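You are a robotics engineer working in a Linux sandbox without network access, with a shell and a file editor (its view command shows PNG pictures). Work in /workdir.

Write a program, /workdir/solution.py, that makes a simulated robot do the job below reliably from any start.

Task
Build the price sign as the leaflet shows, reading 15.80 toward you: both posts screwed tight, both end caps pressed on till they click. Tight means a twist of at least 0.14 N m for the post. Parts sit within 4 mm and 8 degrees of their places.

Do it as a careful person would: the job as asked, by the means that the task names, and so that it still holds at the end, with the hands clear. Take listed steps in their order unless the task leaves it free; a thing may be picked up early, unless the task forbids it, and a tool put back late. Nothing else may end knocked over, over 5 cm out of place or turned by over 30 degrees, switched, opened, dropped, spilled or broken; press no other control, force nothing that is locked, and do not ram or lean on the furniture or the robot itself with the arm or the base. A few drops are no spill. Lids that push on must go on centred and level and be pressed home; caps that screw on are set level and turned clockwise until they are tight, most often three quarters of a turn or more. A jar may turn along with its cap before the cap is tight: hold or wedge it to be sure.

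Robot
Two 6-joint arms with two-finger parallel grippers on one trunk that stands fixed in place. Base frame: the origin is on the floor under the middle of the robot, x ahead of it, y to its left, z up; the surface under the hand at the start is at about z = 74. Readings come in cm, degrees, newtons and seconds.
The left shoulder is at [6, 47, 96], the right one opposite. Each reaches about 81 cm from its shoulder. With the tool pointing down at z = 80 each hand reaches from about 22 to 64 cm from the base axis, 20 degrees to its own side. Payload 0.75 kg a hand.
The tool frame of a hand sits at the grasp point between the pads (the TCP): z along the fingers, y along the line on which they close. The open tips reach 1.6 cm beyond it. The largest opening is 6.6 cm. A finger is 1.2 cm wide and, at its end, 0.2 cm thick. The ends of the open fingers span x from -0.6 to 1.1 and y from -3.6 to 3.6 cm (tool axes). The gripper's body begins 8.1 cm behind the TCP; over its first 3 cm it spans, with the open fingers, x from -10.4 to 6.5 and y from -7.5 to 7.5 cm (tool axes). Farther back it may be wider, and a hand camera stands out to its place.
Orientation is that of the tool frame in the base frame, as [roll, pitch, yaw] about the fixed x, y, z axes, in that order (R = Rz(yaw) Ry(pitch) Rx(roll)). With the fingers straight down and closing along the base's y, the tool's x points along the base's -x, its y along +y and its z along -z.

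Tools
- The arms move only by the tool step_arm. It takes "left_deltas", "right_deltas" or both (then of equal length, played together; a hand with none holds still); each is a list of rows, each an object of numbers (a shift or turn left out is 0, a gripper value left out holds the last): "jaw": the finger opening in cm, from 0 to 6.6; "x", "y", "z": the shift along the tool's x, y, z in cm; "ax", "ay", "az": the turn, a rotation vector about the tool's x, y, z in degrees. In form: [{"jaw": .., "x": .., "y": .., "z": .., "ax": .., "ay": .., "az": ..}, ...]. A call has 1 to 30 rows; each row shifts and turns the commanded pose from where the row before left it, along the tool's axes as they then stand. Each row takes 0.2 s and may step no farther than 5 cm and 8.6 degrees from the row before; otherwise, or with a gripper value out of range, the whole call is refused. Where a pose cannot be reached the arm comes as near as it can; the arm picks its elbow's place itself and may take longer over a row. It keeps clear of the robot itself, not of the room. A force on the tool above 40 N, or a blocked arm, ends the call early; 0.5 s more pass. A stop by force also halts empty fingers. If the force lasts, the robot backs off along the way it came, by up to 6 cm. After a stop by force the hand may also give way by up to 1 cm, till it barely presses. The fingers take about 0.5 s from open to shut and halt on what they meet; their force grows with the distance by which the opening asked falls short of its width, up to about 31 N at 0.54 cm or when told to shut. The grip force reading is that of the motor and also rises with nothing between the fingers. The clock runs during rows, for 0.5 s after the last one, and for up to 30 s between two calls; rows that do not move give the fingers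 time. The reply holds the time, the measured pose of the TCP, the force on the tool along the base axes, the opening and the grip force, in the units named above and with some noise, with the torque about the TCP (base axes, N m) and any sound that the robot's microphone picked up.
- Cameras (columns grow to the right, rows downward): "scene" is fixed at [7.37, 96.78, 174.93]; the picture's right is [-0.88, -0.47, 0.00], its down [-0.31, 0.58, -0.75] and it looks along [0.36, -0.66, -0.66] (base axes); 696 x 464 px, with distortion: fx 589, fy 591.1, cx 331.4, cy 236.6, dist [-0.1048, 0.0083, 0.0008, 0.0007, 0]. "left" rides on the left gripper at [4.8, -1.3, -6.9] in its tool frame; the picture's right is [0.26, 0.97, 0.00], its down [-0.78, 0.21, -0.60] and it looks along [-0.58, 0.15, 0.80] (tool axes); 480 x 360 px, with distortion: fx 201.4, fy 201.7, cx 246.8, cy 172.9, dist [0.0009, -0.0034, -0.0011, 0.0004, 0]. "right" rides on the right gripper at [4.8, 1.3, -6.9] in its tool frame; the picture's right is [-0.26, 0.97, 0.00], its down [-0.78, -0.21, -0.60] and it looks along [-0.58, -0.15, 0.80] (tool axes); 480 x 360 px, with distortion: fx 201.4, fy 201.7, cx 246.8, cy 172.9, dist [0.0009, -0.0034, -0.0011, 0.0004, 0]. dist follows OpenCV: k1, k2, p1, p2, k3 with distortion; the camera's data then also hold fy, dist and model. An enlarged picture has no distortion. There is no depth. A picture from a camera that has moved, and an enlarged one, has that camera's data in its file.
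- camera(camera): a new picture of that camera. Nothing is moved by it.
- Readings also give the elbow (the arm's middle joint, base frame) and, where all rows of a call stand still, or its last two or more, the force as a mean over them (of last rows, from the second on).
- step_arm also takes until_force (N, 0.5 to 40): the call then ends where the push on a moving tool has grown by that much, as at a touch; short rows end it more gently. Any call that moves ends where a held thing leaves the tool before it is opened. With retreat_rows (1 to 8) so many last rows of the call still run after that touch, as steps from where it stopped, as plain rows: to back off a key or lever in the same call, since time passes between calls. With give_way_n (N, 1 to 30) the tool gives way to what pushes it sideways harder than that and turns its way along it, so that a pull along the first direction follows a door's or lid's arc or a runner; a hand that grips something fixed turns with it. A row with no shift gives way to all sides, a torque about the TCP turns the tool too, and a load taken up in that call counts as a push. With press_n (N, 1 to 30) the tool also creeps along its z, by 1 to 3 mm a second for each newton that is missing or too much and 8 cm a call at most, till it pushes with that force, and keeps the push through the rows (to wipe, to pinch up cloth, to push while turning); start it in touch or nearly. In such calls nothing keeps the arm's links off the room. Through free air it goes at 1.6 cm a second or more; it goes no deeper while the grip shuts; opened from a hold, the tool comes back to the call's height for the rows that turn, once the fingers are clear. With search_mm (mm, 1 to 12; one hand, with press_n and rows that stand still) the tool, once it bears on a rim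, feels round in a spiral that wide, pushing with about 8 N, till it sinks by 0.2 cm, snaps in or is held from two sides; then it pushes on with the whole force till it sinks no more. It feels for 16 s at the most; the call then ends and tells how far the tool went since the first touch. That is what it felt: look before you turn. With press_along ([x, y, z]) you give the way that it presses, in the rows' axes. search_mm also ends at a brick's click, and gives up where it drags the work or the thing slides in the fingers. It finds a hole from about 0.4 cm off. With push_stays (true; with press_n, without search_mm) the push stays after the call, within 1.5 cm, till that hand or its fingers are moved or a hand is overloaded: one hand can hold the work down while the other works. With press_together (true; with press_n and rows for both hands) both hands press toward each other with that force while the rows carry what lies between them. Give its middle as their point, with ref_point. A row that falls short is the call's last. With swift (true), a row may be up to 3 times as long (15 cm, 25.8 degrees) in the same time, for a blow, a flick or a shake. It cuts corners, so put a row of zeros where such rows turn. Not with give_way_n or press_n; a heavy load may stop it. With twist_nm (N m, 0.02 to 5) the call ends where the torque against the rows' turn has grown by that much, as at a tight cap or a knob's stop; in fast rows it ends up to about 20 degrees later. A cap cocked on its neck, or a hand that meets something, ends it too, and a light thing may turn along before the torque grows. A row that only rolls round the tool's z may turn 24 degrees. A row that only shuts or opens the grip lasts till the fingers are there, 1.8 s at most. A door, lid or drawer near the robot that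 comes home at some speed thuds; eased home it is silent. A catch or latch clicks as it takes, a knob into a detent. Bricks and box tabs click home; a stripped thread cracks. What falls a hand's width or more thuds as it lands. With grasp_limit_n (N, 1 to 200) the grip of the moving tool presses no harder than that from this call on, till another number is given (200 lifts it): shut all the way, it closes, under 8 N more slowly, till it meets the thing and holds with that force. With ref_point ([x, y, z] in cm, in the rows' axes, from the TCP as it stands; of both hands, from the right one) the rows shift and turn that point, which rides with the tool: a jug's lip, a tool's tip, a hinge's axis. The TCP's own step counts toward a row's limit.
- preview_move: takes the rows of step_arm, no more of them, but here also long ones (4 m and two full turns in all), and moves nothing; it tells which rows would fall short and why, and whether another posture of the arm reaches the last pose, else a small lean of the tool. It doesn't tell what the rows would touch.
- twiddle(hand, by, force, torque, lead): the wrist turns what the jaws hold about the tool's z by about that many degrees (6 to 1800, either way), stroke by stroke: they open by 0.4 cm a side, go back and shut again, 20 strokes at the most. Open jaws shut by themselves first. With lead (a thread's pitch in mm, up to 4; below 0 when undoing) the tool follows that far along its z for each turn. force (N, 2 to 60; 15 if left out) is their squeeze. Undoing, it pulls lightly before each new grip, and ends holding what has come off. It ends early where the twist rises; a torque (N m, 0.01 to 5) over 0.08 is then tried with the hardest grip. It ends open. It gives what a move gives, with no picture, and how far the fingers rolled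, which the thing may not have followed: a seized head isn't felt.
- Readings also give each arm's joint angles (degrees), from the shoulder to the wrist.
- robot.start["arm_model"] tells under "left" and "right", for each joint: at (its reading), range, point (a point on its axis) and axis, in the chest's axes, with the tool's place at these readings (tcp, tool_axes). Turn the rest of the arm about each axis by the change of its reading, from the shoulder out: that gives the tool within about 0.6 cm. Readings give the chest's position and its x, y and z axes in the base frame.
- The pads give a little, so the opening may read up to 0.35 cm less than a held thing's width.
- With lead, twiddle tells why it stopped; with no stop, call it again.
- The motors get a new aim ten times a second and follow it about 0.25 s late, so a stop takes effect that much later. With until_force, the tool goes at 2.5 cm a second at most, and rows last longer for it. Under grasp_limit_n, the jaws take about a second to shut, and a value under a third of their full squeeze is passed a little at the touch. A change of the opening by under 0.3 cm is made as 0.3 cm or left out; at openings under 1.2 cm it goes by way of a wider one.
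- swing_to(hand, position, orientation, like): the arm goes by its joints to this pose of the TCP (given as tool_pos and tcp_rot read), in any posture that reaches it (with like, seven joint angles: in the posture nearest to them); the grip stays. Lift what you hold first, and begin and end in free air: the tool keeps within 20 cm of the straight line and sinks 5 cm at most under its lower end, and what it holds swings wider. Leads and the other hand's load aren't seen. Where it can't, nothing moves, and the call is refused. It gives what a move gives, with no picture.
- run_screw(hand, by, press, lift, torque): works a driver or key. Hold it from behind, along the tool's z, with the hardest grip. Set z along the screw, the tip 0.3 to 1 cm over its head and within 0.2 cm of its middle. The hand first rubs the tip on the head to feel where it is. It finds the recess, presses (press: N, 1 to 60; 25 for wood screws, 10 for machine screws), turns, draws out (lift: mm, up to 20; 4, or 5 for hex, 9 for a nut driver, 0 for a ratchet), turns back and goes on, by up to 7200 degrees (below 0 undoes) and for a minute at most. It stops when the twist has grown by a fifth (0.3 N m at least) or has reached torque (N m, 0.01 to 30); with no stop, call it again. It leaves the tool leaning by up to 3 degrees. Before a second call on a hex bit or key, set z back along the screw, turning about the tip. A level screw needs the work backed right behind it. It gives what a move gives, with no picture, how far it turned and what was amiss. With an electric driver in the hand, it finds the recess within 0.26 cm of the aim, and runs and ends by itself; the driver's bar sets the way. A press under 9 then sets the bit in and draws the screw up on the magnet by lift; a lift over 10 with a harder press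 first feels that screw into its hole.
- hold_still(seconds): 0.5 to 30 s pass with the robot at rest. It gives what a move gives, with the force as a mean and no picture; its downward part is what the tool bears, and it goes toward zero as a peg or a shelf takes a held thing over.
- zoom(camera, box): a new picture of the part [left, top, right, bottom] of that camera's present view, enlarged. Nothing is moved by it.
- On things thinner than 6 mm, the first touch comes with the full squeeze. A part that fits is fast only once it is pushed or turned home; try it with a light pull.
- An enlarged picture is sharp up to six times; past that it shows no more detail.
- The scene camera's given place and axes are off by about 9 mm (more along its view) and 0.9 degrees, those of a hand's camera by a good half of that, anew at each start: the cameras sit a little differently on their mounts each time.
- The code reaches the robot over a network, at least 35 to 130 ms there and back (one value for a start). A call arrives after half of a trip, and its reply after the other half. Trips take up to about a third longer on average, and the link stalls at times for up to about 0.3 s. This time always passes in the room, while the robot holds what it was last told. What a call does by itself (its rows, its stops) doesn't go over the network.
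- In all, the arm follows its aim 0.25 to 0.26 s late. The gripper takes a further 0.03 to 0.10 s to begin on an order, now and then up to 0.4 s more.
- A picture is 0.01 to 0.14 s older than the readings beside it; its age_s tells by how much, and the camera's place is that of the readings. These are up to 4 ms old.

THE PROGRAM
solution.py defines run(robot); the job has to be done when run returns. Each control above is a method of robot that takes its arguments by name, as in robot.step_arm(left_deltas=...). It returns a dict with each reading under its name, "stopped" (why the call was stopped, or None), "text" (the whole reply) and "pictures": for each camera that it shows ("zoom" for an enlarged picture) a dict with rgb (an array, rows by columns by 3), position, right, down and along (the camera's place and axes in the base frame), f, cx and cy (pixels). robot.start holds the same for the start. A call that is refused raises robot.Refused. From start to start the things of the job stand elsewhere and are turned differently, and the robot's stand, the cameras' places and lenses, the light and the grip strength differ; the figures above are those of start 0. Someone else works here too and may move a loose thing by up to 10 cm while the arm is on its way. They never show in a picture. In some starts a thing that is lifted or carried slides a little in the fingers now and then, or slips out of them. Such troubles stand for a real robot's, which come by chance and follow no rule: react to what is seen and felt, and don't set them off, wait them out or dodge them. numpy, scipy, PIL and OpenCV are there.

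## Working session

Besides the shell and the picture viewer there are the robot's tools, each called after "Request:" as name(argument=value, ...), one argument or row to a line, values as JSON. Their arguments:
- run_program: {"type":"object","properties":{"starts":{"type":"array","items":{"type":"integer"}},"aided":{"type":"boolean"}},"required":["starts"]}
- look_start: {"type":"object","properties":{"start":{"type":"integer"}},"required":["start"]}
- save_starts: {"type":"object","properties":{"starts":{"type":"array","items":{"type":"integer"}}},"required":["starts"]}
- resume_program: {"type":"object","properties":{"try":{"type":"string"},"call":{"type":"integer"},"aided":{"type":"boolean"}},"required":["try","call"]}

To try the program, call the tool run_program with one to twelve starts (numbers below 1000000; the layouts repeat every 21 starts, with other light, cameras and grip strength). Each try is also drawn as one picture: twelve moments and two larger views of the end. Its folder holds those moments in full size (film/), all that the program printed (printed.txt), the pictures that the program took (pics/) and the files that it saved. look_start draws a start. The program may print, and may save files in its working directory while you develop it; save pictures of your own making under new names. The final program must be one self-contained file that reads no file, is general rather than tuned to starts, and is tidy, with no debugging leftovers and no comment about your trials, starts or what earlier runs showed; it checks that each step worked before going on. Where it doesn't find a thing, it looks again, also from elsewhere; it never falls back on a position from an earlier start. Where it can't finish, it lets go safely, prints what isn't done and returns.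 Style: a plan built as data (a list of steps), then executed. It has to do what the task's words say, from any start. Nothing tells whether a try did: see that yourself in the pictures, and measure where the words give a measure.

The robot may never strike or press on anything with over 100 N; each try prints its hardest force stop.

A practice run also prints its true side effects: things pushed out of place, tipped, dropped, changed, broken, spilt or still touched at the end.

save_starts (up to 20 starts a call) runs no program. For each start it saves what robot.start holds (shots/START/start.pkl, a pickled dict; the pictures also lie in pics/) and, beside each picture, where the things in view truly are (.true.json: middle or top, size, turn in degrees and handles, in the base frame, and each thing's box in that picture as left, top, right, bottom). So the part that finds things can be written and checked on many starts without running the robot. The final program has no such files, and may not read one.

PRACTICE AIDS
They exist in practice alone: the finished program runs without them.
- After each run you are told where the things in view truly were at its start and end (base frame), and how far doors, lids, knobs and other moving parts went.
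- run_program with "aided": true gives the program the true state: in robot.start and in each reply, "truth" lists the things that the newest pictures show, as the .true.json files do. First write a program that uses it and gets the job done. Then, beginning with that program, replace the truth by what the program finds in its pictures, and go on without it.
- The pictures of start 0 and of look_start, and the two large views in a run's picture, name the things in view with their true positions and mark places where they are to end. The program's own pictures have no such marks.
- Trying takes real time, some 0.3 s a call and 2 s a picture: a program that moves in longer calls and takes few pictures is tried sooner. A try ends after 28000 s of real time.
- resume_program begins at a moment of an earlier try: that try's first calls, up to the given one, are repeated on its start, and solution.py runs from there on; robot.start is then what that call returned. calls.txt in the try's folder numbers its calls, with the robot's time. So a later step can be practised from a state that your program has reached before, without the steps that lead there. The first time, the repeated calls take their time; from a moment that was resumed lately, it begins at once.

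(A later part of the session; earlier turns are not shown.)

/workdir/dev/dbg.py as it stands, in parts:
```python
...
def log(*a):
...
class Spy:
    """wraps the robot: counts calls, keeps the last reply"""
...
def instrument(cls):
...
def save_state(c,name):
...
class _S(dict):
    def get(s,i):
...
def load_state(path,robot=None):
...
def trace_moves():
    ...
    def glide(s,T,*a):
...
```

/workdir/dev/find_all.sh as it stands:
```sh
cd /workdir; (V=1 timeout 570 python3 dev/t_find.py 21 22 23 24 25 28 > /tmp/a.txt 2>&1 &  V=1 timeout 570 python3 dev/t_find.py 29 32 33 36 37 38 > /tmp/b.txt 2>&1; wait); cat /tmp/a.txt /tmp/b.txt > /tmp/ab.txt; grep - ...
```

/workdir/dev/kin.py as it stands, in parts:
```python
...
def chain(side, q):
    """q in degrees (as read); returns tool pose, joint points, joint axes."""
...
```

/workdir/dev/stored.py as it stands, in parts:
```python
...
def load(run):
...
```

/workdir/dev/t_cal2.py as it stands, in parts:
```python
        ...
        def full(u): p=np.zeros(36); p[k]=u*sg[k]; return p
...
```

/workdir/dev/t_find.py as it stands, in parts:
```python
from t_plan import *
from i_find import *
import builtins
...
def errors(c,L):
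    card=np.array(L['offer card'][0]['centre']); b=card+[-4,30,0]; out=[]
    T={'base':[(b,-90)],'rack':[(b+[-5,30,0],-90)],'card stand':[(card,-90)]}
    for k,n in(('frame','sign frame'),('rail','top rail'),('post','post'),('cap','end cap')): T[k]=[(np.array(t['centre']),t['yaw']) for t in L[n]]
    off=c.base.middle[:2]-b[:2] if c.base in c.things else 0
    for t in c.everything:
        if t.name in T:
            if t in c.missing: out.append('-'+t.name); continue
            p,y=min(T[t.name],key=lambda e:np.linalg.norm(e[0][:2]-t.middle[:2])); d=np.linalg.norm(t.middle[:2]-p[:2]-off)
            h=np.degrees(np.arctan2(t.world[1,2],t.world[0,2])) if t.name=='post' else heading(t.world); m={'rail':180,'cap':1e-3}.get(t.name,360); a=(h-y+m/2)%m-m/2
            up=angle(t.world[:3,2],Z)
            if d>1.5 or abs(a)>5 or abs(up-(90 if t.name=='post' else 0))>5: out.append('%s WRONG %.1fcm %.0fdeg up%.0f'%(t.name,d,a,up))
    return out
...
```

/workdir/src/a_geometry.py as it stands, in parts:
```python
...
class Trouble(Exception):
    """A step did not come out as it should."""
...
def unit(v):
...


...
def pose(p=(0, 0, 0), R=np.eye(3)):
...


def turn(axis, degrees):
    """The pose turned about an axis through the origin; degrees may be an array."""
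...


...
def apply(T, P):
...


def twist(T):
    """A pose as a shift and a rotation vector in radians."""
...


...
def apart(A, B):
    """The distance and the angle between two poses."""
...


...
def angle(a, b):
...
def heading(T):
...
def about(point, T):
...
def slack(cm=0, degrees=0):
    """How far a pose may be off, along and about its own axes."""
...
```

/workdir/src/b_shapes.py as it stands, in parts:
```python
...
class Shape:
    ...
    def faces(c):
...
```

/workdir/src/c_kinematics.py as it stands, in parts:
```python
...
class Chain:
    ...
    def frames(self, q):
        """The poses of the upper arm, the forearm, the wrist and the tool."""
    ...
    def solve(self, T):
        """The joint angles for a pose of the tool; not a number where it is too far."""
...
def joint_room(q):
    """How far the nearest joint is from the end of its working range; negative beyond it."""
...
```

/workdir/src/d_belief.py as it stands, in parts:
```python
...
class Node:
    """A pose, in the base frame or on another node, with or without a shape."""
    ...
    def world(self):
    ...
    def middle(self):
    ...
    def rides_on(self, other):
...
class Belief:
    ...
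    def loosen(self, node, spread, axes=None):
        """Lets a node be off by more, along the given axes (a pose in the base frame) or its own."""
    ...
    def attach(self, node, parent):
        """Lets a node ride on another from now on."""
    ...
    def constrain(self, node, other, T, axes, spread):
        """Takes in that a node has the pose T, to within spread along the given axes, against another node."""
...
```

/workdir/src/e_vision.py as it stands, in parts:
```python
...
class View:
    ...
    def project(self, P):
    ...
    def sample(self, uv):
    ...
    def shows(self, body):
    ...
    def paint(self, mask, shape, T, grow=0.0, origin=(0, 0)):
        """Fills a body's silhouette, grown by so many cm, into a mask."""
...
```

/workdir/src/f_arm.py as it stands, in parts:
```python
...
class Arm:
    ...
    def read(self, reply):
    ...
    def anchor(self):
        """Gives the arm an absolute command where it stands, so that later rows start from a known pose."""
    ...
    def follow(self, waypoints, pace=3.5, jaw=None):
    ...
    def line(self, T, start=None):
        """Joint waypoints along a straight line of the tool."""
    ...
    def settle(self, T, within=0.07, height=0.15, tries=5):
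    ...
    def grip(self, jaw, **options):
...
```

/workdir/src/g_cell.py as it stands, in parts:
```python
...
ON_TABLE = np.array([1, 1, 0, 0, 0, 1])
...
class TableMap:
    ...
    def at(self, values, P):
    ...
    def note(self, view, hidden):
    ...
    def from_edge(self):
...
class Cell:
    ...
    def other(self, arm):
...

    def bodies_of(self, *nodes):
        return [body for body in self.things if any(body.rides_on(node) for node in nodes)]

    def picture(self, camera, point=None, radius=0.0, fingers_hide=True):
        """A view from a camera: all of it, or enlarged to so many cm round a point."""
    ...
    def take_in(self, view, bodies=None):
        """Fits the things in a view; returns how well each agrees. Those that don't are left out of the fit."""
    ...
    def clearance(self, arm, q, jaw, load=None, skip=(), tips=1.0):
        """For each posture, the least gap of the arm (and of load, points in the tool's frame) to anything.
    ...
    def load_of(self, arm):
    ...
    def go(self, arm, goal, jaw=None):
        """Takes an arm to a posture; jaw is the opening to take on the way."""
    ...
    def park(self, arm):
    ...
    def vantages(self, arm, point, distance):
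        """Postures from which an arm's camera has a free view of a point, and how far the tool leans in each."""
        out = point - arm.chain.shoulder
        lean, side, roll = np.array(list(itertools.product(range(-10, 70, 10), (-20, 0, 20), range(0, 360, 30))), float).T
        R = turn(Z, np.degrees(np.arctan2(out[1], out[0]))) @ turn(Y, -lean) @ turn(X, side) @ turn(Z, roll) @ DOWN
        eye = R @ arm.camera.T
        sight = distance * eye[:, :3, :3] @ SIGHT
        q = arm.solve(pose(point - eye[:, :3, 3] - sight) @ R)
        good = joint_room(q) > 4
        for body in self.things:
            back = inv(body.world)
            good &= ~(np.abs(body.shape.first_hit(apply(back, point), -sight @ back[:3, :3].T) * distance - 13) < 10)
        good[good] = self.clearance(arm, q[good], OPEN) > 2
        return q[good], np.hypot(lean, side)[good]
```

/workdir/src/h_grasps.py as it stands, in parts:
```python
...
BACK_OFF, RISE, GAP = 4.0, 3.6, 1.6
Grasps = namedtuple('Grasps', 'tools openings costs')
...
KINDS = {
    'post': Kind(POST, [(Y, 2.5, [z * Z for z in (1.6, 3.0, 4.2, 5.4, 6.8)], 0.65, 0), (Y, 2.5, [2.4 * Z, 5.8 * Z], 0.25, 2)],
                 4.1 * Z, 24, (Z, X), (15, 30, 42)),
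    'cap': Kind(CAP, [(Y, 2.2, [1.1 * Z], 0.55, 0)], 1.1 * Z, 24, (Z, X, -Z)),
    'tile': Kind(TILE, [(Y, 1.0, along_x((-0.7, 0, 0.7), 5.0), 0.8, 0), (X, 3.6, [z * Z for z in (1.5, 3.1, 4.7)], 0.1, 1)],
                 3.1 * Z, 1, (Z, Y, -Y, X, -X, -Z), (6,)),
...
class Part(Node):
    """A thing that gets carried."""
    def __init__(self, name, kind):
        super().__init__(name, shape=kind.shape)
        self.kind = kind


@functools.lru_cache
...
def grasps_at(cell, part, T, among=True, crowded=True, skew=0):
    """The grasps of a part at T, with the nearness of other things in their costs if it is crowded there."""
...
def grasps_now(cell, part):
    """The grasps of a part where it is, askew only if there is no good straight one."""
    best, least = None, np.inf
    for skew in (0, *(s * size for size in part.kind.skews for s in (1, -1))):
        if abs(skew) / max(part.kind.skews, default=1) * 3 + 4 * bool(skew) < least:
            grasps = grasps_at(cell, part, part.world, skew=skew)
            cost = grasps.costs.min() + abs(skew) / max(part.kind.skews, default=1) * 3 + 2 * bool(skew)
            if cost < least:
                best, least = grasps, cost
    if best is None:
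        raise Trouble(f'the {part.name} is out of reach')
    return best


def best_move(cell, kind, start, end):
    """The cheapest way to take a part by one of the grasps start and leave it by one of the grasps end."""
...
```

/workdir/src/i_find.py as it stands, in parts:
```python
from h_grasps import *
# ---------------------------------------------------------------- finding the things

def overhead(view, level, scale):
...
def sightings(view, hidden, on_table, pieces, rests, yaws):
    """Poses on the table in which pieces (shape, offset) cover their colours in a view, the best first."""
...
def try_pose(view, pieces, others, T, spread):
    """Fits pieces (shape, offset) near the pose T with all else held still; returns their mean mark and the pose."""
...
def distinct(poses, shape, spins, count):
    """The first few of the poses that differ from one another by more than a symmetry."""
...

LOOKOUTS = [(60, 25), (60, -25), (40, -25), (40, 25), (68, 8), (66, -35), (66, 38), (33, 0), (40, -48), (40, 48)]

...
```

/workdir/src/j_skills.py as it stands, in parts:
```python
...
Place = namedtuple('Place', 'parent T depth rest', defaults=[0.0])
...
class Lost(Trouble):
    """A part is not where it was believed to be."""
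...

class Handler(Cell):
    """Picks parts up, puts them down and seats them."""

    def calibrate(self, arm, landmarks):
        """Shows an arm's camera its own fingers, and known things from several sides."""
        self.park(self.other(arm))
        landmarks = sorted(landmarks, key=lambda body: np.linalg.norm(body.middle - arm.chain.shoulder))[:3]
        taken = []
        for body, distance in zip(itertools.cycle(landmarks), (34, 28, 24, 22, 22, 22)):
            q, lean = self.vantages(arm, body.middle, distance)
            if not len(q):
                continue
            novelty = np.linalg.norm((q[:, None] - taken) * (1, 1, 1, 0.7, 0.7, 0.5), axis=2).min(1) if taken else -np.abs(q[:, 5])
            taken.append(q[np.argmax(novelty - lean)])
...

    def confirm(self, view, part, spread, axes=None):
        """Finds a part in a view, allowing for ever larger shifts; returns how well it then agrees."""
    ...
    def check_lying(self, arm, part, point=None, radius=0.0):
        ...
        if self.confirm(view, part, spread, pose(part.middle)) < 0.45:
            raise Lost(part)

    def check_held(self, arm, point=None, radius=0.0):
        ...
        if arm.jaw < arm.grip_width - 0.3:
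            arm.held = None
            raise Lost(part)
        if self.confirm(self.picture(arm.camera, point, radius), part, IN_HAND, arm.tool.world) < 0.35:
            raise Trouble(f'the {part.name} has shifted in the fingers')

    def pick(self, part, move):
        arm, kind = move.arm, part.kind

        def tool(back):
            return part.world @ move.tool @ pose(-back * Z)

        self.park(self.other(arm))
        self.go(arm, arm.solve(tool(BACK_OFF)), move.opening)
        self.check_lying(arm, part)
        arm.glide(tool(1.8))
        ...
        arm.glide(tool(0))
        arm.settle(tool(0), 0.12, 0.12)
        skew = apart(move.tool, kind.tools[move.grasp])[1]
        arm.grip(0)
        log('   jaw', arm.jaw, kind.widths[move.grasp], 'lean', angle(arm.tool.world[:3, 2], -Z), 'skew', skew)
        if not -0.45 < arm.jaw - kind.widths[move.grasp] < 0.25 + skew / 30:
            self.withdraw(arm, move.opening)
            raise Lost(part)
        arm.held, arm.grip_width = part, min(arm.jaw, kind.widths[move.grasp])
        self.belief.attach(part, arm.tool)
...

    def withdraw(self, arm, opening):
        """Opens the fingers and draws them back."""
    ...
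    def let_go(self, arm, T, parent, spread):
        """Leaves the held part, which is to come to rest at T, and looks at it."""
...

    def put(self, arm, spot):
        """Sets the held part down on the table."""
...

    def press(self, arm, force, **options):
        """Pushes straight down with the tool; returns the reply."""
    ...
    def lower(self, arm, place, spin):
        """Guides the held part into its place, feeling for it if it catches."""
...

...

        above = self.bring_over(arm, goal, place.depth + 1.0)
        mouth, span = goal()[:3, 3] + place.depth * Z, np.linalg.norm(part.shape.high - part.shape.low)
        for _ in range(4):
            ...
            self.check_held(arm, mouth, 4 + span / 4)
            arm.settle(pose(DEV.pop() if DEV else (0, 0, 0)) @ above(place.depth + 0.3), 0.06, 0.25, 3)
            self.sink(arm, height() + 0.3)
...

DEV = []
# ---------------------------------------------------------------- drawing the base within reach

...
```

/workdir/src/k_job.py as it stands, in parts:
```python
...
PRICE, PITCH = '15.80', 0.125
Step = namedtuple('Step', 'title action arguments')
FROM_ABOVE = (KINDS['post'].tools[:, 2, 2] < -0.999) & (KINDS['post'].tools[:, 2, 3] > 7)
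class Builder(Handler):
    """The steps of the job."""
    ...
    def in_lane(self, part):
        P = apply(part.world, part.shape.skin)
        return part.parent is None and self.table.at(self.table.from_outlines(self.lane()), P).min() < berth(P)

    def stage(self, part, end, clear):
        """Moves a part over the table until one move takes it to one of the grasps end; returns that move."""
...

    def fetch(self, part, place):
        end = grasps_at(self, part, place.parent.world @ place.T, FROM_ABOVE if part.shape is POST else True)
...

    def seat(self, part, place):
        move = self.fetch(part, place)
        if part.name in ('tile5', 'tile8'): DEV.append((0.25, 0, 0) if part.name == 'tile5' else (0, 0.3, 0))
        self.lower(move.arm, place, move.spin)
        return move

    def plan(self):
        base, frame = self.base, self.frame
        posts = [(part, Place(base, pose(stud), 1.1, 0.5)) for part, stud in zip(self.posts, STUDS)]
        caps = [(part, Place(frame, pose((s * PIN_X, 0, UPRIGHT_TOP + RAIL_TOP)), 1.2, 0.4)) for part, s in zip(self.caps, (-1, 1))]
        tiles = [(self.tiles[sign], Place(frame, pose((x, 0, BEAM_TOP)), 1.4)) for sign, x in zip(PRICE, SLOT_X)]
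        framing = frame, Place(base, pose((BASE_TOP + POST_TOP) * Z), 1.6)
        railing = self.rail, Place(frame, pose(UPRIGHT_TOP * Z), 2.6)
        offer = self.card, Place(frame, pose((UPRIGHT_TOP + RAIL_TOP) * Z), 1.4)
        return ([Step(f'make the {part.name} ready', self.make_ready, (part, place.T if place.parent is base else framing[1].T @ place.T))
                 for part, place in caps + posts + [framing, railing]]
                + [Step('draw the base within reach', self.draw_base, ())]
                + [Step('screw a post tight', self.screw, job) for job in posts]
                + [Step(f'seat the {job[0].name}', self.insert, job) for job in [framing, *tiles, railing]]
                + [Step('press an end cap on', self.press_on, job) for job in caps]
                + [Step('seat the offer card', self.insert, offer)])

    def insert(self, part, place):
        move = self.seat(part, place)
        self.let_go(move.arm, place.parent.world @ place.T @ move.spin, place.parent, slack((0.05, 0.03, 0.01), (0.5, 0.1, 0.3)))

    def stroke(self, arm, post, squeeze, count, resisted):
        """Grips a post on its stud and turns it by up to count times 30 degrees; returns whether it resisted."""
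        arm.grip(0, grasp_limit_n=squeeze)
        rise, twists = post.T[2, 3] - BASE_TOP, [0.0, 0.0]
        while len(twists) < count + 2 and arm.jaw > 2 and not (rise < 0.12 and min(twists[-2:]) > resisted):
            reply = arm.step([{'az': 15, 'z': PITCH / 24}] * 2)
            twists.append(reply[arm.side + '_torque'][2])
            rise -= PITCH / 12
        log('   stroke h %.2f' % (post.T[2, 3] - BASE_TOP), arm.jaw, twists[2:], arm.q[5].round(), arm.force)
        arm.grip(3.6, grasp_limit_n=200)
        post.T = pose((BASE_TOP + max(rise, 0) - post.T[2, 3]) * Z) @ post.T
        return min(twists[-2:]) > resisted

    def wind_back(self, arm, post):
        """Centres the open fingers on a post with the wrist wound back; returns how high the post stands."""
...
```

View /tmp/m.png

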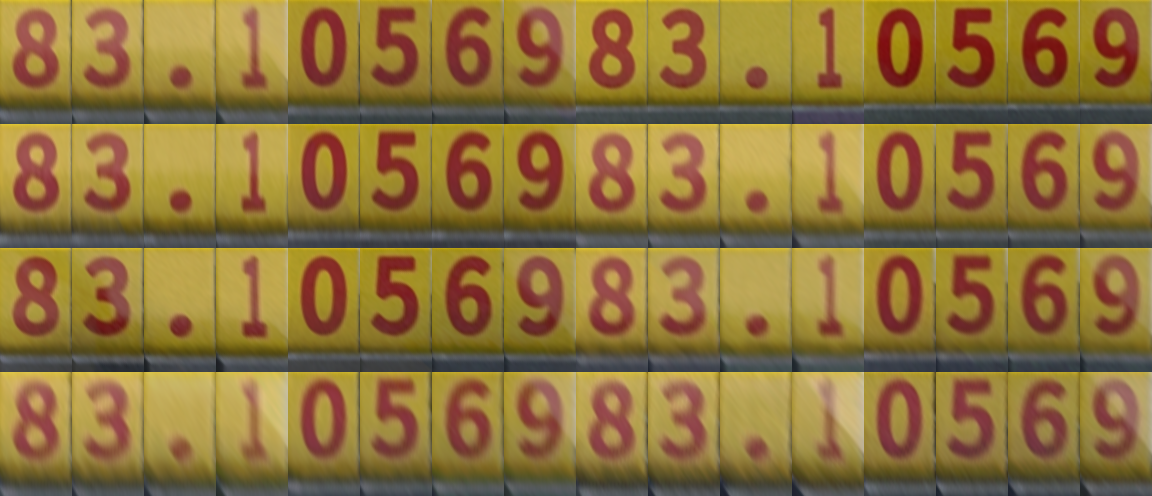

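```bash
cd /workdir; cat > /tmp/font.py <<'EOF'
import pickle,numpy as np,cv2
S=pickle.load(open('/tmp/faces.pkl','rb'))
ink=lambda f: 1-f[...,1]/(f[...,0]+.02)
rows=[]
G={}
for j,ch in enumerate('83.10569'):
    A=[]
    for n,F in S.items():
        m=ink(F[j])[4:94,6:66]; lo,hi=np.percentile(m,15),np.percentile(m,99.3); A.append((m-lo)/(hi-lo))
    a=cv2.resize(np.mean(A,0),(10,15),interpolation=cv2.INTER_AREA); G[ch]=a>0.45
for r in range(15): print(' '.join(''.join('#' if v else '.' for v in G[ch][r]) for ch in '0135689.'))
for n,F in S.items():
    M=np.array([[cv2.matchTemplate(ink(f)[:100].astype(np.float32),cv2.resize(G[ch].astype(np.float32),(60,90),interpolation=cv2.INTER_LINEAR),cv2.TM_CCOEFF_NORMED).max() for ch in '83.10569'] for f in F])
    print(n,np.diag(M).round(2),(np.diag(M)-(M-np.eye(8)).max(1)).min().round(2))
EOF
python3 /tmp/font.py
```

```text
.......... .......... .......... .......... .......... .......... .......... ..........
...####... .......... ...###.... ..######.. ...#####.. ....###... ...####... ..........
..######.. ....##.... ..######.. ..######.. ...#####.. ..######.. ..######.. ..........
..##..##.. ....##.... ..#...##.. ..##...... ..##...#.. ..##..##.. ..##..##.. ..........
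.###..##.. .....#.... ......##.. ..##...... ..##...... ..##..##.. .##...##.. ..........
.###..###. .....#.... ......##.. ..#####... ..#####... ..##..##.. .###...#.. ..........
.##...###. .....#.... ...####... ..######.. .#######.. ..######.. ..##..###. ..........
.##...###. .....#.... ...#####.. ......##.. .########. ..######.. ..#######. ..........
.###..###. .....#.... .....###.. ......###. .###..###. ..##.###.. ...#####.. ..........
.###..###. .....#.... ......###. ......###. ..##...##. .##...###. ......##.. ..........
..##..##.. .....#.... ......###. ......##.. ..##...##. .###..###. ......##.. ..........
..######.. ....###... .###..##.. .###.###.. ..###.##.. .###..###. ..##.###.. ....###...
...####... ...####... ..######.. ..#####... ...#####.. ..######.. ..#####... ...####...
....##.... ....###... ...####... ...###.... ....##.... ...####... ...###.... ....###...
.......... .......... .......... .......... .......... .......... .......... ..........
21 [0.94 0.93 0.96 0.93 0.92 0.95 0.93 0.92] 0.1
22 [0.94 0.94 0.96 0.93 0.92 0.94 0.93 0.93] 0.09
23 [0.94 0.94 0.97 0.94 0.92 0.94 0.93 0.93] 0.09
24 [0.93 0.94 0.96 0.94 0.92 0.95 0.93 0.91] 0.09
25 [0.93 0.9  0.97 0.92 0.92 0.94 0.93 0.92] 0.1
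28 [0.94 0.91 0.97 0.92 0.93 0.95 0.93 0.91] 0.09
29 [0.92 0.91 0.92 0.9  0.92 0.94 0.92 0.9 ] 0.09
32 [0.93 0.92 0.93 0.86 0.92 0.94 0.93 0.88] 0.09
33 [0.77 0.75 0.73 0.53 0.85 0.85 0.87 0.75] 0.05
36 [0.95 0.94 0.96 0.94 0.92 0.95 0.93 0.94] 0.09
37 [0.91 0.91 0.93 0.83 0.91 0.93 0.93 0.91] 0.05
38 [0.92 0.9  0.92 0.9  0.91 0.93 0.92 0.91] 0.1
```

```bash
cd /workdir; cp -r src src_bak1; python3 - <<'EOF'
import re
def sub(path, old, new, count=1):
    s=open(path).read(); assert old in s, (path, old[:60]); open(path,'w').write(s.replace(old,new,count))

# ---- cell
sub('src/g_cell.py','''        """Postures from which an arm's camera has a free view of a point, and how far the tool leans in each."""''',
'''        """Postures from which an arm's camera has a free view of a point, the tool's lean and the line of sight."""''')
sub('src/g_cell.py','''        good[good] = self.clearance(arm, q[good], OPEN) > 2
        return q[good], np.hypot(lean, side)[good]''','''        good[good] = self.clearance(arm, q[good], OPEN, skip=self.other(arm).bodies) > 2
        return q[good], np.hypot(lean, side)[good], unit(sight[good])

    def visit(self, point, distance, drawback=lambda sights: 0):
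        """Brings a free hand's camera to look at a point, along a line with little drawback; returns the camera."""
        options = []
        for arm in self.arms:
            if arm.held is None:
                q, lean, sights = self.vantages(arm, point, distance)
                costs = drawback(sights) + 0.5 * lean + 0.15 * np.abs(q - arm.q).max(1) + self.random.uniform(0, 8, len(q))
                options += zip(costs, itertools.repeat(arm), q)
        if not options:
            return None
        _, arm, q = min(options, key=lambda option: option[0])
        self.park(self.other(arm))
        self.go(arm, q, OPEN)
        return arm.camera''')
sub('src/g_cell.py','''    def bodies_of(self, *nodes):''','''    def holder(self, part):
        return next((arm for arm in self.arms if arm.held is part), None)

    def bodies_of(self, *nodes):''')
# ---- grasps
sub('src/h_grasps.py','''        self.kind = kind

''','''        self.kind, self.seats = kind, []

''')
sub('src/h_grasps.py','''    best, least = None, np.inf
    for skew in''','''    kind, arm = part.kind, cell.holder(part)
    if arm is not None:
        costs = np.full((2, len(kind.tools)), np.inf)
        costs[cell.arms.index(arm), (((kind.tools - inv(part.T)) * (3, 3, 3, 1)) ** 2).sum((1, 2)).argmin()] = 0
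        return Grasps(kind.tools, kind.widths + GAP, costs)
    best, least = None, np.inf
    for skew in''')
sub('src/h_grasps.py','''        if abs(skew) / max(part.kind.skews, default=1) * 3 + 4 * bool(skew) < least:
            grasps = grasps_at(cell, part, part.world, skew=skew)
            cost = grasps.costs.min() + abs(skew) / max(part.kind.skews, default=1) * 3 + 2 * bool(skew)
            if cost < least:
                best, least = grasps, cost''','''        risk = skew and 2 + 3 * abs(skew) / max(kind.skews)
        if risk + 2 < least:
            grasps = grasps_at(cell, part, part.world, skew=skew)
            if grasps.costs.min() + risk < least:
                best, least = grasps, grasps.costs.min() + risk''')
sub('src/h_grasps.py','for size in part.kind.skews','for size in kind.skews')

s=open('src/i_find.py').read()
head=s[:s.index('LOOKOUTS =')].replace('from h_grasps import *\n','from h_grasps import *\nfrom scipy.optimize import linear_sum_assignment\n')
open('src/i_find.py','w').write(head+'''SIGNS = '0135689.'
FONT = """
...####... .......... ...###.... ..######.. ...#####.. ....###... ...####... ..........
..######.. ....##.... ..######.. ..######.. ...#####.. ..######.. ..######.. ..........
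..##..##.. ....##.... ..#...##.. ..##...... ..##...#.. ..##..##.. ..##..##.. ..........
.###..##.. .....#.... ......##.. ..##...... ..##...... ..##..##.. .##...##.. ..........
.###..###. .....#.... ......##.. ..#####... ..#####... ..##..##.. .###...#.. ..........
.##...###. .....#.... ...####... ..######.. .#######.. ..######.. ..##..###. ..........
.##...###. .....#.... ...#####.. ......##.. .########. ..######.. ..#######. ..........
.###..###. .....#.... .....###.. ......###. .###..###. ..##.###.. ...#####.. ..........
.###..###. .....#.... ......###. ......###. ..##...##. .##...###. ......##.. ..........
..##..##.. .....#.... ......###. ......##.. ..##...##. .###..###. ......##.. ..........
..######.. ....###... .###..##.. .###.###.. ..###.##.. .###..###. ..##.###.. ....###...
...####... ...####... ..######.. ..#####... ...#####.. ..######.. ..#####... ...####...
....##.... ....###... ...####... ...###.... ....##.... ...####... ...###.... ....###...
"""
GLYPHS = {sign: cv2.resize(np.float32([[c == '#' for c in row] for row in FONT.split()[k::len(SIGNS)]]), (60, 78))
          for k, sign in enumerate(SIGNS)}


def legibility(view, T, sign):
    """How well the front of a tile at T shows a sign, up to 1."""
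    x, z = np.meshgrid(np.arange(-1.8, 1.8, 0.05), np.arange(6.0, 1.5, -0.05))
    c = view.sample(view.project(apply(T, np.stack([x, np.full_like(x, -0.5), z], -1)))[0])
    return cv2.matchTemplate(1 - c[..., 1] / (c[..., 0] + 0.02), GLYPHS[sign], cv2.TM_CCOEFF_NORMED).max()


def rearrange(parts, order):
    """Gives each of several like parts the place of another."""
    for part, (T, slot) in zip(parts, [(parts[k].T, parts[k].slot) for k in order]):
        part.T, part.slot = T, slot


LOOKOUTS = [(60, 25), (66, 38), (68, 8), (40, 25), (40, 48), (33, 0), (60, -25), (66, -35), (40, -25), (40, -48)]


class Surveyor(Cell):
    """Knows which things there are, and finds those that are missing."""

    def __init__(self, robot):
        super().__init__(robot)
        self.everything = []
        self.rack, self.base, self.leaflet = (self.enlist(Node(name, shape=shape)) for name, shape in
                                              (('rack', RACK), ('base', BASE), ('leaflet', LEAFLET)))
        self.frame, self.rail = (self.enlist(Part(name, KINDS[name])) for name in ('frame', 'rail'))
        self.stand = self.enlist(Node('card stand', shape=STAND))
        self.card = self.enlist(Part('card', KINDS['card']), self.stand, pose(STAND_TOP * Z), slack((0.1, 0.05, 0), (1.5, 0, 0.3)))
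        self.enlist(Node('flash', shape=FLASH), self.card)
        self.tiles = {sign: self.enlist(Part(f'tile "{sign}"', KINDS['tile']), self.rack, pose((*slot, RACK_TOP)),
                                        slack((0.03, 0.03, 0), (0.5, 0, 0.3))) for sign, slot in zip(SIGNS, RACK_SLOTS)}
        self.posts, self.caps = ([self.enlist(Part(f'{side} {name}', KINDS[name])) for side in ('left', 'right')]
                                 for name in ('post', 'cap'))
        for stud, post in zip(STUDS, self.posts):
            self.enlist(Node('stud', shape=STUD), self.base, pose(stud))
            self.enlist(Node('spigot', shape=SPIGOT), post)

    def enlist(self, node, parent=None, T=np.eye(4), spread=None):
        """Adds a thing that is yet to be found, or one that rides on another, fixed there unless it has a spread."""
        node.T, node.parent = T, parent
        self.everything.append(node)
        if parent is None:
            self.missing.append(node)
        if parent is None or spread is not None:
            self.belief.add(node, slack() if spread is None else spread)
        return node

    def set_missing(self, node, missing):
        self.missing = [body for body in self.everything if (missing if body is node else body in self.missing)]
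        self.things = [body for body in self.everything if not any(body.rides_on(other) for other in self.missing)]

    def lose(self, node):
        """Gives a thing up as missing; it keeps the pose in which it was last believed to be."""
        if self.holder(node):
            self.holder(node).held = None
        self.belief.pin(node, node.world, None, slack())
        self.set_missing(node, True)

    def pieces(self, node):
        return [(body.shape, inv(node.world) @ body.world) for body in self.everything if body.rides_on(node)]

    def guesses(self, node, view):
        """Where a view suggests that a thing lies on the table."""
        shape, loose = node.shape, isinstance(node, Part)
        hidden = np.zeros_like(view.blind)
        for body in self.things:
            if view.shows(body) and not (shape is TILE and body.shape in (RACK, BASE)):
                view.paint(hidden, body.shape, body.world, 0.3)
        if view.camera is self.scene:
            self.table.note(view, cv2.dilate(hidden, np.ones((5, 5))))
        edge = self.table.from_edge()
        pieces = [piece for piece in self.pieces(node) if piece[0] not in (STUD, SPIGOT)]
        yaws = np.arange(*((0, 360) if loose else (-168, -10)), 6 if shape.span > 15 else 15)
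        return sightings(view, hidden, lambda P: self.table.at(edge, P) > 0.5, pieces, node.kind.rests if loose else [np.eye(4)], yaws)

    def examine(self, node, camera, poses, spread, parent=None):
        """Looks closely at a place where a missing thing may have one of the poses; returns whether it is there."""
        shape, pieces = node.shape, self.pieces(node)
        close = self.picture(camera, apply(poses[0], shape.middle), 0.55 * shape.span + 3)
        others = [body for body in self.things if close.shows(body)]

        def merit(trial):
            return trial[0] - 0.08 * (trial[1][2, 2] < 0.9)

        trials = [try_pose(close, pieces, others, T, spread) for T in poses]
        trials += [try_pose(close, pieces, others, T, spread) for _, T in sorted(trials, key=merit)[-2:]]
        mark, T = max(trials, key=merit)
        log('   examine', node.name, camera.name, apply(T, shape.middle), heading(T).round(), T[2, 2].round(1), np.array([t[0] for t in trials]))
        if mark < (0.4 if node is self.leaflet else 0.6):
            return False
        self.belief.pin(node, T, None, slack(3, 8) * (spread > 0), pose(apply(T, shape.middle)))
        self.belief.attach(node, parent)
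        self.set_missing(node, False)
        fit(self.belief, close, self.bodies_of(node), others + self.bodies_of(node), search=False)
        return True

    def locate(self, node, view, hints=()):
        """Looks for a missing thing in its seats, at the hinted poses and wherever a view seems to show it."""
        shape, loose = node.shape, isinstance(node, Part)
        for parent, T in node.seats if loose else ():
            if parent in self.things and self.examine(node, view.camera, [parent.world @ T], slack(0.15, 2), parent):
                return
        spread = slack(2.5, 7) if node is self.leaflet else slack(0.3 + shape.span / 50, 5)
        guesses = np.array(distinct([*hints, *self.guesses(node, view)], shape, node.kind.spins if loose else [np.eye(4)], 20))
        for _ in range(3):
            if not len(guesses):
                return
            near = np.linalg.norm((guesses - guesses[0]) @ np.r_[shape.middle, 1], axis=1) < shape.span / 2
            if self.examine(node, view.camera, guesses[near][:8], spread * ON_TABLE):
                return
            guesses = guesses[~near]

    def search(self, camera):
        """Fits the known things in a camera's view, and looks in it for the missing ones, the large ones first."""
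        view = self.picture(camera)
        self.take_in(view)
        for node in list(self.missing):
            if node.shape.span > 12 or self.missing[0].shape.span < 12:
                self.locate(node, view)

    def overlook(self):
        """Moves the arms out of the scene camera's way and searches its view."""
        for arm in self.arms:
            self.park(arm)
        self.search(self.scene)

    def inspect(self, part):
        """Makes sure of a lying part from close by and from the side, where its two ends can be told apart."""
        length = part.world[:3, np.argmax(part.shape.high - part.shape.low)] * (1, 1, 0)
        camera = self.visit(part.middle, 18 + part.shape.span / 3,
                            lambda sights: np.abs(angle(sights, -Z) - 35) + 60 * np.abs(sights @ length))
        if camera is not None:
            view = self.picture(camera)
            self.take_in(view)
            self.lose(part)
            self.locate(part, view, [part.T, about(part.middle, turn(Z, 180)) @ part.T])

    def survey(self):
        """Looks for the missing things from the scene camera, and then with the hands from all over the table."""
        points = [(*node.middle[:2], TABLE + 3) for node in self.missing if node.at.any()] + [(*xy, TABLE + 3) for xy in LOOKOUTS]
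        for point in [None, *points, None]:
            before = list(self.missing)
            if not before:
                return
            if point is None:
                self.overlook()
            elif camera := self.visit(np.array(point), 32):
                self.search(camera)
            for node in before:
                if node not in self.missing and isinstance(node, Part) and node.parent is None:
                    self.inspect(node)
        if self.leaflet in self.missing:
            self.everything.remove(self.leaflet)
            self.set_missing(self.leaflet, False)
        if self.missing:
            raise Trouble('not found: ' + ', '.join(node.name for node in self.missing))

    def sight_table(self):
        """Finds the large things with the scene camera, so that the arms have landmarks."""
        for arm in self.arms:
            arm.anchor()
        self.overlook()
        if self.rack in self.missing and self.base in self.missing:
            raise Trouble('neither the base nor the rack is seen')

    def take_stock(self):
        """Makes sure of each loose part, finds the rest, and tells the left ones from the right ones."""
        for part in sorted(self.things, key=lambda body: body.at[1]):
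            if isinstance(part, Part) and part.parent is None:
                self.inspect(part)
        self.survey()
        for pair in (self.posts, self.caps):
            rearrange(pair, np.argsort([-part.at[1] for part in pair]))

    def read_tiles(self):
        """Reads the tiles in the rack, from close by if the scene camera doesn't show them well."""
        tiles, point, front = list(self.tiles.values()), self.rack.middle + 2 * Z, self.rack.world[:3, 1]
        for arm in self.arms:
            self.park(arm)
        for distance in (None, 26, 22):
            camera = distance and self.visit(point, distance, lambda sights: 2 * angle(sights, front - Z)) or self.scene
            view = self.picture(camera, point, 13)
            self.take_in(view)
            scores = np.array([[legibility(view, tile.world, sign) for tile in tiles] for sign in SIGNS])
            signs, order = linear_sum_assignment(-scores)
            log('   read', order, scores[signs, order])
            if scores[signs, order].min() > 0.65:
                rearrange(tiles, order)
                for part in [*tiles, self.card]:
                    part.seats.append((part.parent, part.T))
                return
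        raise Trouble('the tiles cannot be read')
''')

# ---- skills
sub('src/j_skills.py','from h_grasps import *','from i_find import *')
sub('src/j_skills.py','class Handler(Cell)','class Handler(Surveyor)')
sub('src/j_skills.py','''    def calibrate(self, arm, landmarks):''','''    def calibrate(self, arm):''')
sub('src/j_skills.py','''        landmarks = sorted(landmarks, key=lambda body: np.linalg.norm(body.middle - arm.chain.shoulder))[:3]
''','''        landmarks = sorted((body for body in (self.base, self.rack, self.frame, self.rail, self.stand) if body in self.things),
                           key=lambda body: np.linalg.norm(body.middle - arm.chain.shoulder))[:3]
''')
sub('src/j_skills.py','q, lean = self.vantages','q, lean, _ = self.vantages')
sub('src/j_skills.py','''            arm.held = None
            raise Lost(part)
        if self.confirm''','''            raise Lost(part)
        if self.confirm''')
sub('src/j_skills.py','''        self.park(self.other(arm))
        self.go(arm, arm.solve(tool(BACK_OFF)), move.opening)''','''        if arm.held is part:
            return
        self.park(self.other(arm))
        self.go(arm, arm.solve(tool(BACK_OFF)), move.opening)''')
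sub('src/j_skills.py','''    def put(self, arm, spot):''','''    def recover(self):
        """After trouble: sees what the hands still hold, gets them clear and finds what is missing."""
        for arm in self.arms:
            arm.anchor()
            if arm.held is not None:
                arm.grip(0)
                if arm.jaw < arm.grip_width - 0.3:
                    self.lose(arm.held)
            if self.clearance(arm, arm.q, arm.jaw, self.load_of(arm))[0] < 1:
                if arm.held is None:
                    self.withdraw(arm, arm.jaw + 1)
                elif joint_room(arm.line(pose(RISE * Z) @ arm.tool.world)).min() > -4:
                    arm.glide(pose(RISE * Z) @ arm.tool.world)
        self.survey()

    def put(self, arm, spot):''')
sub('src/j_skills.py','''pose(DEV.pop() if DEV else (0, 0, 0)) @ ''','')
sub('src/j_skills.py','''DEV = []
''','')
sub('src/j_skills.py',''', np.linalg.norm(part.shape.high - part.shape.low)''',''', part.shape.span''')
EOF
grep -n "DEV" src/*.py
```

```text
src/k_job.py:93:        if part.name in ('tile5', 'tile8'): DEV.append((0.25, 0, 0) if part.name == 'tile5' else (0, 0.3, 0))
```

```bash
cd /workdir; python3 - <<'EOF'
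s=open('src/k_job.py').read()
head=s[:s.index('    def fetch(self')]
head=head.replace("Step = namedtuple('Step', 'title action arguments')","Step = namedtuple('Step', 'title action arguments', defaults=[()])")
head=head.replace("""        P = apply(part.world, part.shape.skin)
        return part.parent is None and self.table.at""","""        P = apply(part.world, part.shape.skin)
        return self.holder(part) or part.parent is None and self.table.at""")
open('src/k_job.py','w').write(head+'''    def seat(self, part, place):
        """Fetches a part and lowers it into its place; returns the arm and the pose that the part has there."""
        end = grasps_at(self, part, place.parent.world @ place.T, FROM_ABOVE if part.shape is POST else True)
        move = self.stage(part, end, False)
        self.pick(part, move)
        part.seats[1:] = [(place.parent, place.T)]
        self.lower(move.arm, place, move.spin)
        return move.arm, place.T @ move.spin

    @staticmethod
    def sits(part, place, within=0.3):
        return (part.parent is place.parent and np.linalg.norm(part.T[:3, 3] - place.T[:3, 3]) < within
                and angle(part.T[:3, 2], Z) < 5)

    def insert(self, part, place):
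        if not self.sits(part, place):
            arm, T = self.seat(part, place)
            self.let_go(arm, place.parent.world @ T, place.parent, slack((0.1, 0.05, 0.03), (1, 0.2, 0.3)))
            log('   sits', twist(inv(T) @ part.T) * [1, 1, 1, 57, 57, 57])
        if not self.sits(part, place):
            raise Trouble(f'the {part.name} does not sit in its place')

    def stroke(self, arm, post, squeeze, count, resisted):
        """Grips a post on its stud and turns it by up to count times 30 degrees; returns whether it resisted."""
        arm.grip(0, grasp_limit_n=squeeze)
        rise, twists = post.T[2, 3] - BASE_TOP, [0.0, 0.0]
        while len(twists) < count + 2 and arm.jaw > 2 and not (rise < 0.12 and min(twists[-2:]) > resisted):
            reply = arm.step([{'az': 15, 'z': PITCH / 24}] * 2)
            twists.append(reply[arm.side + '_torque'][2])
            rise -= PITCH / 12
        log('   stroke h %.2f' % (post.T[2, 3] - BASE_TOP), arm.jaw, twists[2:], arm.q[5].round(), arm.force)
        arm.grip(3.6, grasp_limit_n=200)
        post.T = pose((BASE_TOP + max(rise, 0) - post.T[2, 3]) * Z) @ post.T
        return min(twists[-2:]) > resisted

    def wind_back(self, arm, post):
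        """Centres the open fingers on a post with the wrist wound back; returns how high the post stands."""
        arm.anchor()
        q = arm.solve(pose(post.at + 7.6 * Z) @ turn(Z, np.arange(0, 360, 5.0)) @ DOWN)
        q = q[np.abs(q[:, 5] - 155 * arm.chain.sign).argmin()]
        arm.follow([q])
        if self.confirm(self.picture(arm.camera), post, slack((0, 0, 0.1))) < 0.35:
            raise Lost(post)
        arm.settle(pose(post.at + 7.6 * Z, arm.frames(q)[2][:3, :3]), 0.1, 0.2)
        return post.T[2, 3] - BASE_TOP

    def set_on_stud(self, post, place):
        """Leaves an open hand round the top of a post that stands on its stud; returns the arm."""
        if self.sits(post, place, 0.8):
            grasps = grasps_at(self, post, post.world, FROM_ABOVE)
            move = best_move(self, post.kind, grasps, grasps)
            self.reach(post, move)
            return move.arm
        arm, T = self.seat(post, place)
        seat, arm.held = place.parent.world @ T, None
        self.belief.attach(post, place.parent)
        self.belief.loosen(post, slack(0.3, 3))
        self.belief.constrain(post, place.parent, seat, seat, slack((0.02, 0.02, np.inf), (0.3, 0.3, np.inf)))
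        arm.grip(3.6)
        return arm

    def screw(self, post, place):
        """Turns a post on its stud until it is down and the fingers slip on it in a firm grip."""
        arm, snug = self.set_on_stud(post, place), False
        for _ in range(12):
            height = self.wind_back(arm, post)
            if snug and height < 0.15 and self.stroke(arm, post, 22, 3, 0.2):
                arm.anchor()
                return self.withdraw(arm, 3.6)
            snug = snug and height < 0.15 or self.stroke(arm, post, 15, 10, 0.16) or height < 0.06
        raise Trouble(f'the {post.name} does not come tight')

    def press_on(self, cap, place):
        """Sets a cap on its pin and presses ever harder until it clicks."""
        arm, T = self.seat(cap, place)
        for force in (8, 14, 20, 26):
            reply = self.press(arm, force)
            self.check_held(arm)
            log('   pressed', force, twist(inv(place.parent.world @ T) @ cap.world) * [1, 1, 1, 57, 57, 57], twist(self.frame.T) * [1, 1, 1, 57, 57, 57], list(reply))
            if 'click' in reply['text']:
                break
        self.let_go(arm, place.parent.world @ T, place.parent, slack((0.03, 0.03, 0.2), (0.5, 0.5, 5)))
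        log('   cap', cap.T[:3, 3])
        if 'click' not in reply['text']:
            raise Trouble(f'the {cap.name} did not click')

    def plan(self):
        base, frame = self.base, self.frame
        posts = [(part, Place(base, pose(stud), 1.1, 0.5)) for part, stud in zip(self.posts, STUDS)]
        framing = frame, Place(base, pose((BASE_TOP + POST_TOP) * Z), 1.6)
        tiles = [(self.tiles[sign], Place(frame, pose((x, 0, BEAM_TOP)), 1.4)) for sign, x in zip(PRICE, SLOT_X)]
        railing = self.rail, Place(frame, pose(UPRIGHT_TOP * Z), 2.6)
        caps = [(part, Place(frame, pose((s * PIN_X, 0, UPRIGHT_TOP + RAIL_TOP)), 1.2, 0.4)) for part, s in zip(self.caps, (-1, 1))]
        offer = self.card, Place(frame, pose((UPRIGHT_TOP + RAIL_TOP) * Z), 1.4)
        return [Step('find the large things', self.sight_table),
                *(Step(f'calibrate the {arm.side} arm', self.calibrate, (arm,)) for arm in self.arms),
                Step('find all parts', self.take_stock),
                Step('read the tiles', self.read_tiles),
                *(Step(f'lay the {part.name} ready', self.make_ready, (part, place.T if place.parent is base else framing[1].T @ place.T))
                  for part, place in [*caps, *posts, framing, railing]),
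                Step('draw the base within reach', self.draw_base),
                *(Step(f'screw the {job[0].name} tight', self.screw, job) for job in posts),
                *(Step(f'seat the {job[0].name}', self.insert, job) for job in [framing, *tiles, railing]),
                *(Step(f'press the {job[0].name} on', self.press_on, job) for job in caps),
                Step('seat the card', self.insert, offer)]

    def attempt(self, step, tries=6):
        """Carries out a step, anew after any trouble; returns whether it worked."""
        for again in range(tries):
            try:
                if again:
                    self.recover()
                step.action(*step.arguments)
                return True
            except (Trouble, self.robot.Refused) as trouble:
                print(f'Trying to {step.title}: {trouble}')
                log('!! TROUBLE', step.title, ':', str(trouble)[:200])
                if isinstance(trouble, Lost):
                    self.lose(trouble.part)
        return False
''')
def sub(path, old, new, count=1):
    s=open(path).read(); assert old in s, (path, old[:60]); open(path,'w').write(s.replace(old,new,count))
sub('src/j_skills.py','''    def pick(self, part, move):
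        arm, kind = move.arm, part.kind

        def tool(back):
            return part.world @ move.tool @ pose(-back * Z)

        if arm.held is part:
            return
        self.park''','''    def reach(self, part, move):
        """Brings the open fingers round a part."""
        arm = move.arm

        def tool(back):
            return part.world @ move.tool @ pose(-back * Z)

        self.park''')
sub('src/j_skills.py','''        arm.settle(tool(0), 0.12, 0.12)
''','''        arm.settle(tool(0), 0.12, 0.12)

    def pick(self, part, move):
        arm, kind = move.arm, part.kind
        if arm.held is part:
            return
        self.reach(part, move)
''')
sub('src/j_skills.py','''        arm.grip(0)
        log('   jaw\'''','''        arm.grip(0, grasp_limit_n=200)
        log('   jaw\'''')
sub('src/k_job.py',"part.seats[1:] = [(place.parent, place.T)]","part.seats[place.parent] = place.T")
sub('src/h_grasps.py',"self.kind, self.seats = kind, []","self.kind, self.seats = kind, {}")
sub('src/i_find.py',"part.seats.append((part.parent, part.T))","part.seats[part.parent] = part.T")
sub('src/i_find.py',"in node.seats if loose","in node.seats.items() if loose")
EOF
cat > dev/drive.py <<'EOF'
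from dbg import *
from k_job import *
import glob, traceback, builtins
from layouts import layout
NAMES={'frame':'sign frame','rail':'top rail','post':'post','cap':'end cap','base':'sign base','card':'offer card'}
def compare(c,robot):
    """belief against the truth seen so far"""
    out=[]
    for t in c.things:
        key=NAMES.get(t.name.split()[-1]) if t.name!='card stand' else None
        L=[u for u in robot.truth if u['name']==key]
        if L:
            u=min(L,key=lambda u:np.linalg.norm(u['centre'][:2]-t.middle[:2]))
            out.append('%s(%.0f,%.0f h%.0f up%.1f) d%.1f y%.0f'%(t.name,*t.middle[:2],heading(t.world) if t.shape is not POST else np.degrees(np.arctan2(t.world[1,2],t.world[0,2])),t.world[2,2],np.linalg.norm(u['centre'][:2]-t.middle[:2]),u['yaw']))
    log('   cmp','; '.join(out),'MISSING' if c.missing else '',[m.name for m in c.missing] or '')
def drive(robot,state=None,until=99,trace=False,hook=None):
    robot=Spy(robot); instrument(Cell); t0=time.time()
    if trace: trace_moves()
    if state: c=load_state(glob.glob('/workdir/runs/%s*/%s.pkl'%state)[0],robot)
    else: c=Builder(robot); c.k=0
    try:
        for step in c.plan()[c.k:until]:
            log('##',c.k,step.title,'t=%.0f'%robot.last.get('time_s',0),'cpu %.0f'%time.process_time(),'wall %.0f'%(time.time()-t0))
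            if not c.attempt(step): log('!! GAVE UP'); print('GAVE UP',step.title); break
            c.k+=1; save_state(c,f's{c.k}')
            if c.k in(1,4) and robot.start.get('truth'):
                robot.camera(camera='scene'); compare(c,robot)
            if hook: hook(c)
        for a in c.arms: c.park(a)
        robot.camera(camera='scene')
        for t in robot.truth: log(t['name'],t['centre'],t['yaw'],t['tilt'],t['foot_top_z'])
    except Exception: log('!! CRASH',traceback.format_exc()[-900:]); print('CRASH'); save_state(c,'exit')
    log('## end','t=%.0f'%robot.last.get('time_s',0),'cpu %.0f'%time.process_time(),'wall %.0f'%(time.time()-t0))
    return c
EOF
cat > solution.py <<'EOF'
import sys; sys.path.insert(0,'/workdir/dev')
from drive import *
def run(robot): drive(robot,until=5)
EOF
cd dev && python3 -c "import drive" && cd .. && sh dev/find_all.sh
```

```text
21 13s [] 
22 12s [] 
23 11s [] 
24 15s [] 
25 12s [] 
28 10s [] 
29 12s [] 
32 10s ['frame WRONG 0.2cm -179deg up0'] 
33 11s ['frame WRONG 0.3cm -180deg up0'] 
36 13s [] 
37 15s [] 
38 12s [] 
```

```bash
cd /workdir; python3 - <<'EOF'
s=open('dev/t_find.py').read()
s=s.replace("        if t.name in T:","        t.name=t.name.replace('left ','').replace('right ','')\n        if t.name in T:")
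open('dev/t_find.py','w').write(s)
EOF
sh dev/find_all.sh
```

```text
21 11s ['post WRONG 0.5cm -90deg up90'] 
22 11s [] 
23 11s [] 
24 16s ['post WRONG 58.1cm -7deg up90'] 
25 11s ['-post', '-cap', '-cap'] 
28 12s [] 
29 10s [] 
32 11s ['frame WRONG 0.2cm -179deg up0'] 
33 11s ['frame WRONG 0.3cm -180deg up0'] 
36 14s [] 
37 15s ['-post'] 
38 11s ['post WRONG 1.5cm -91deg up90'] 
```

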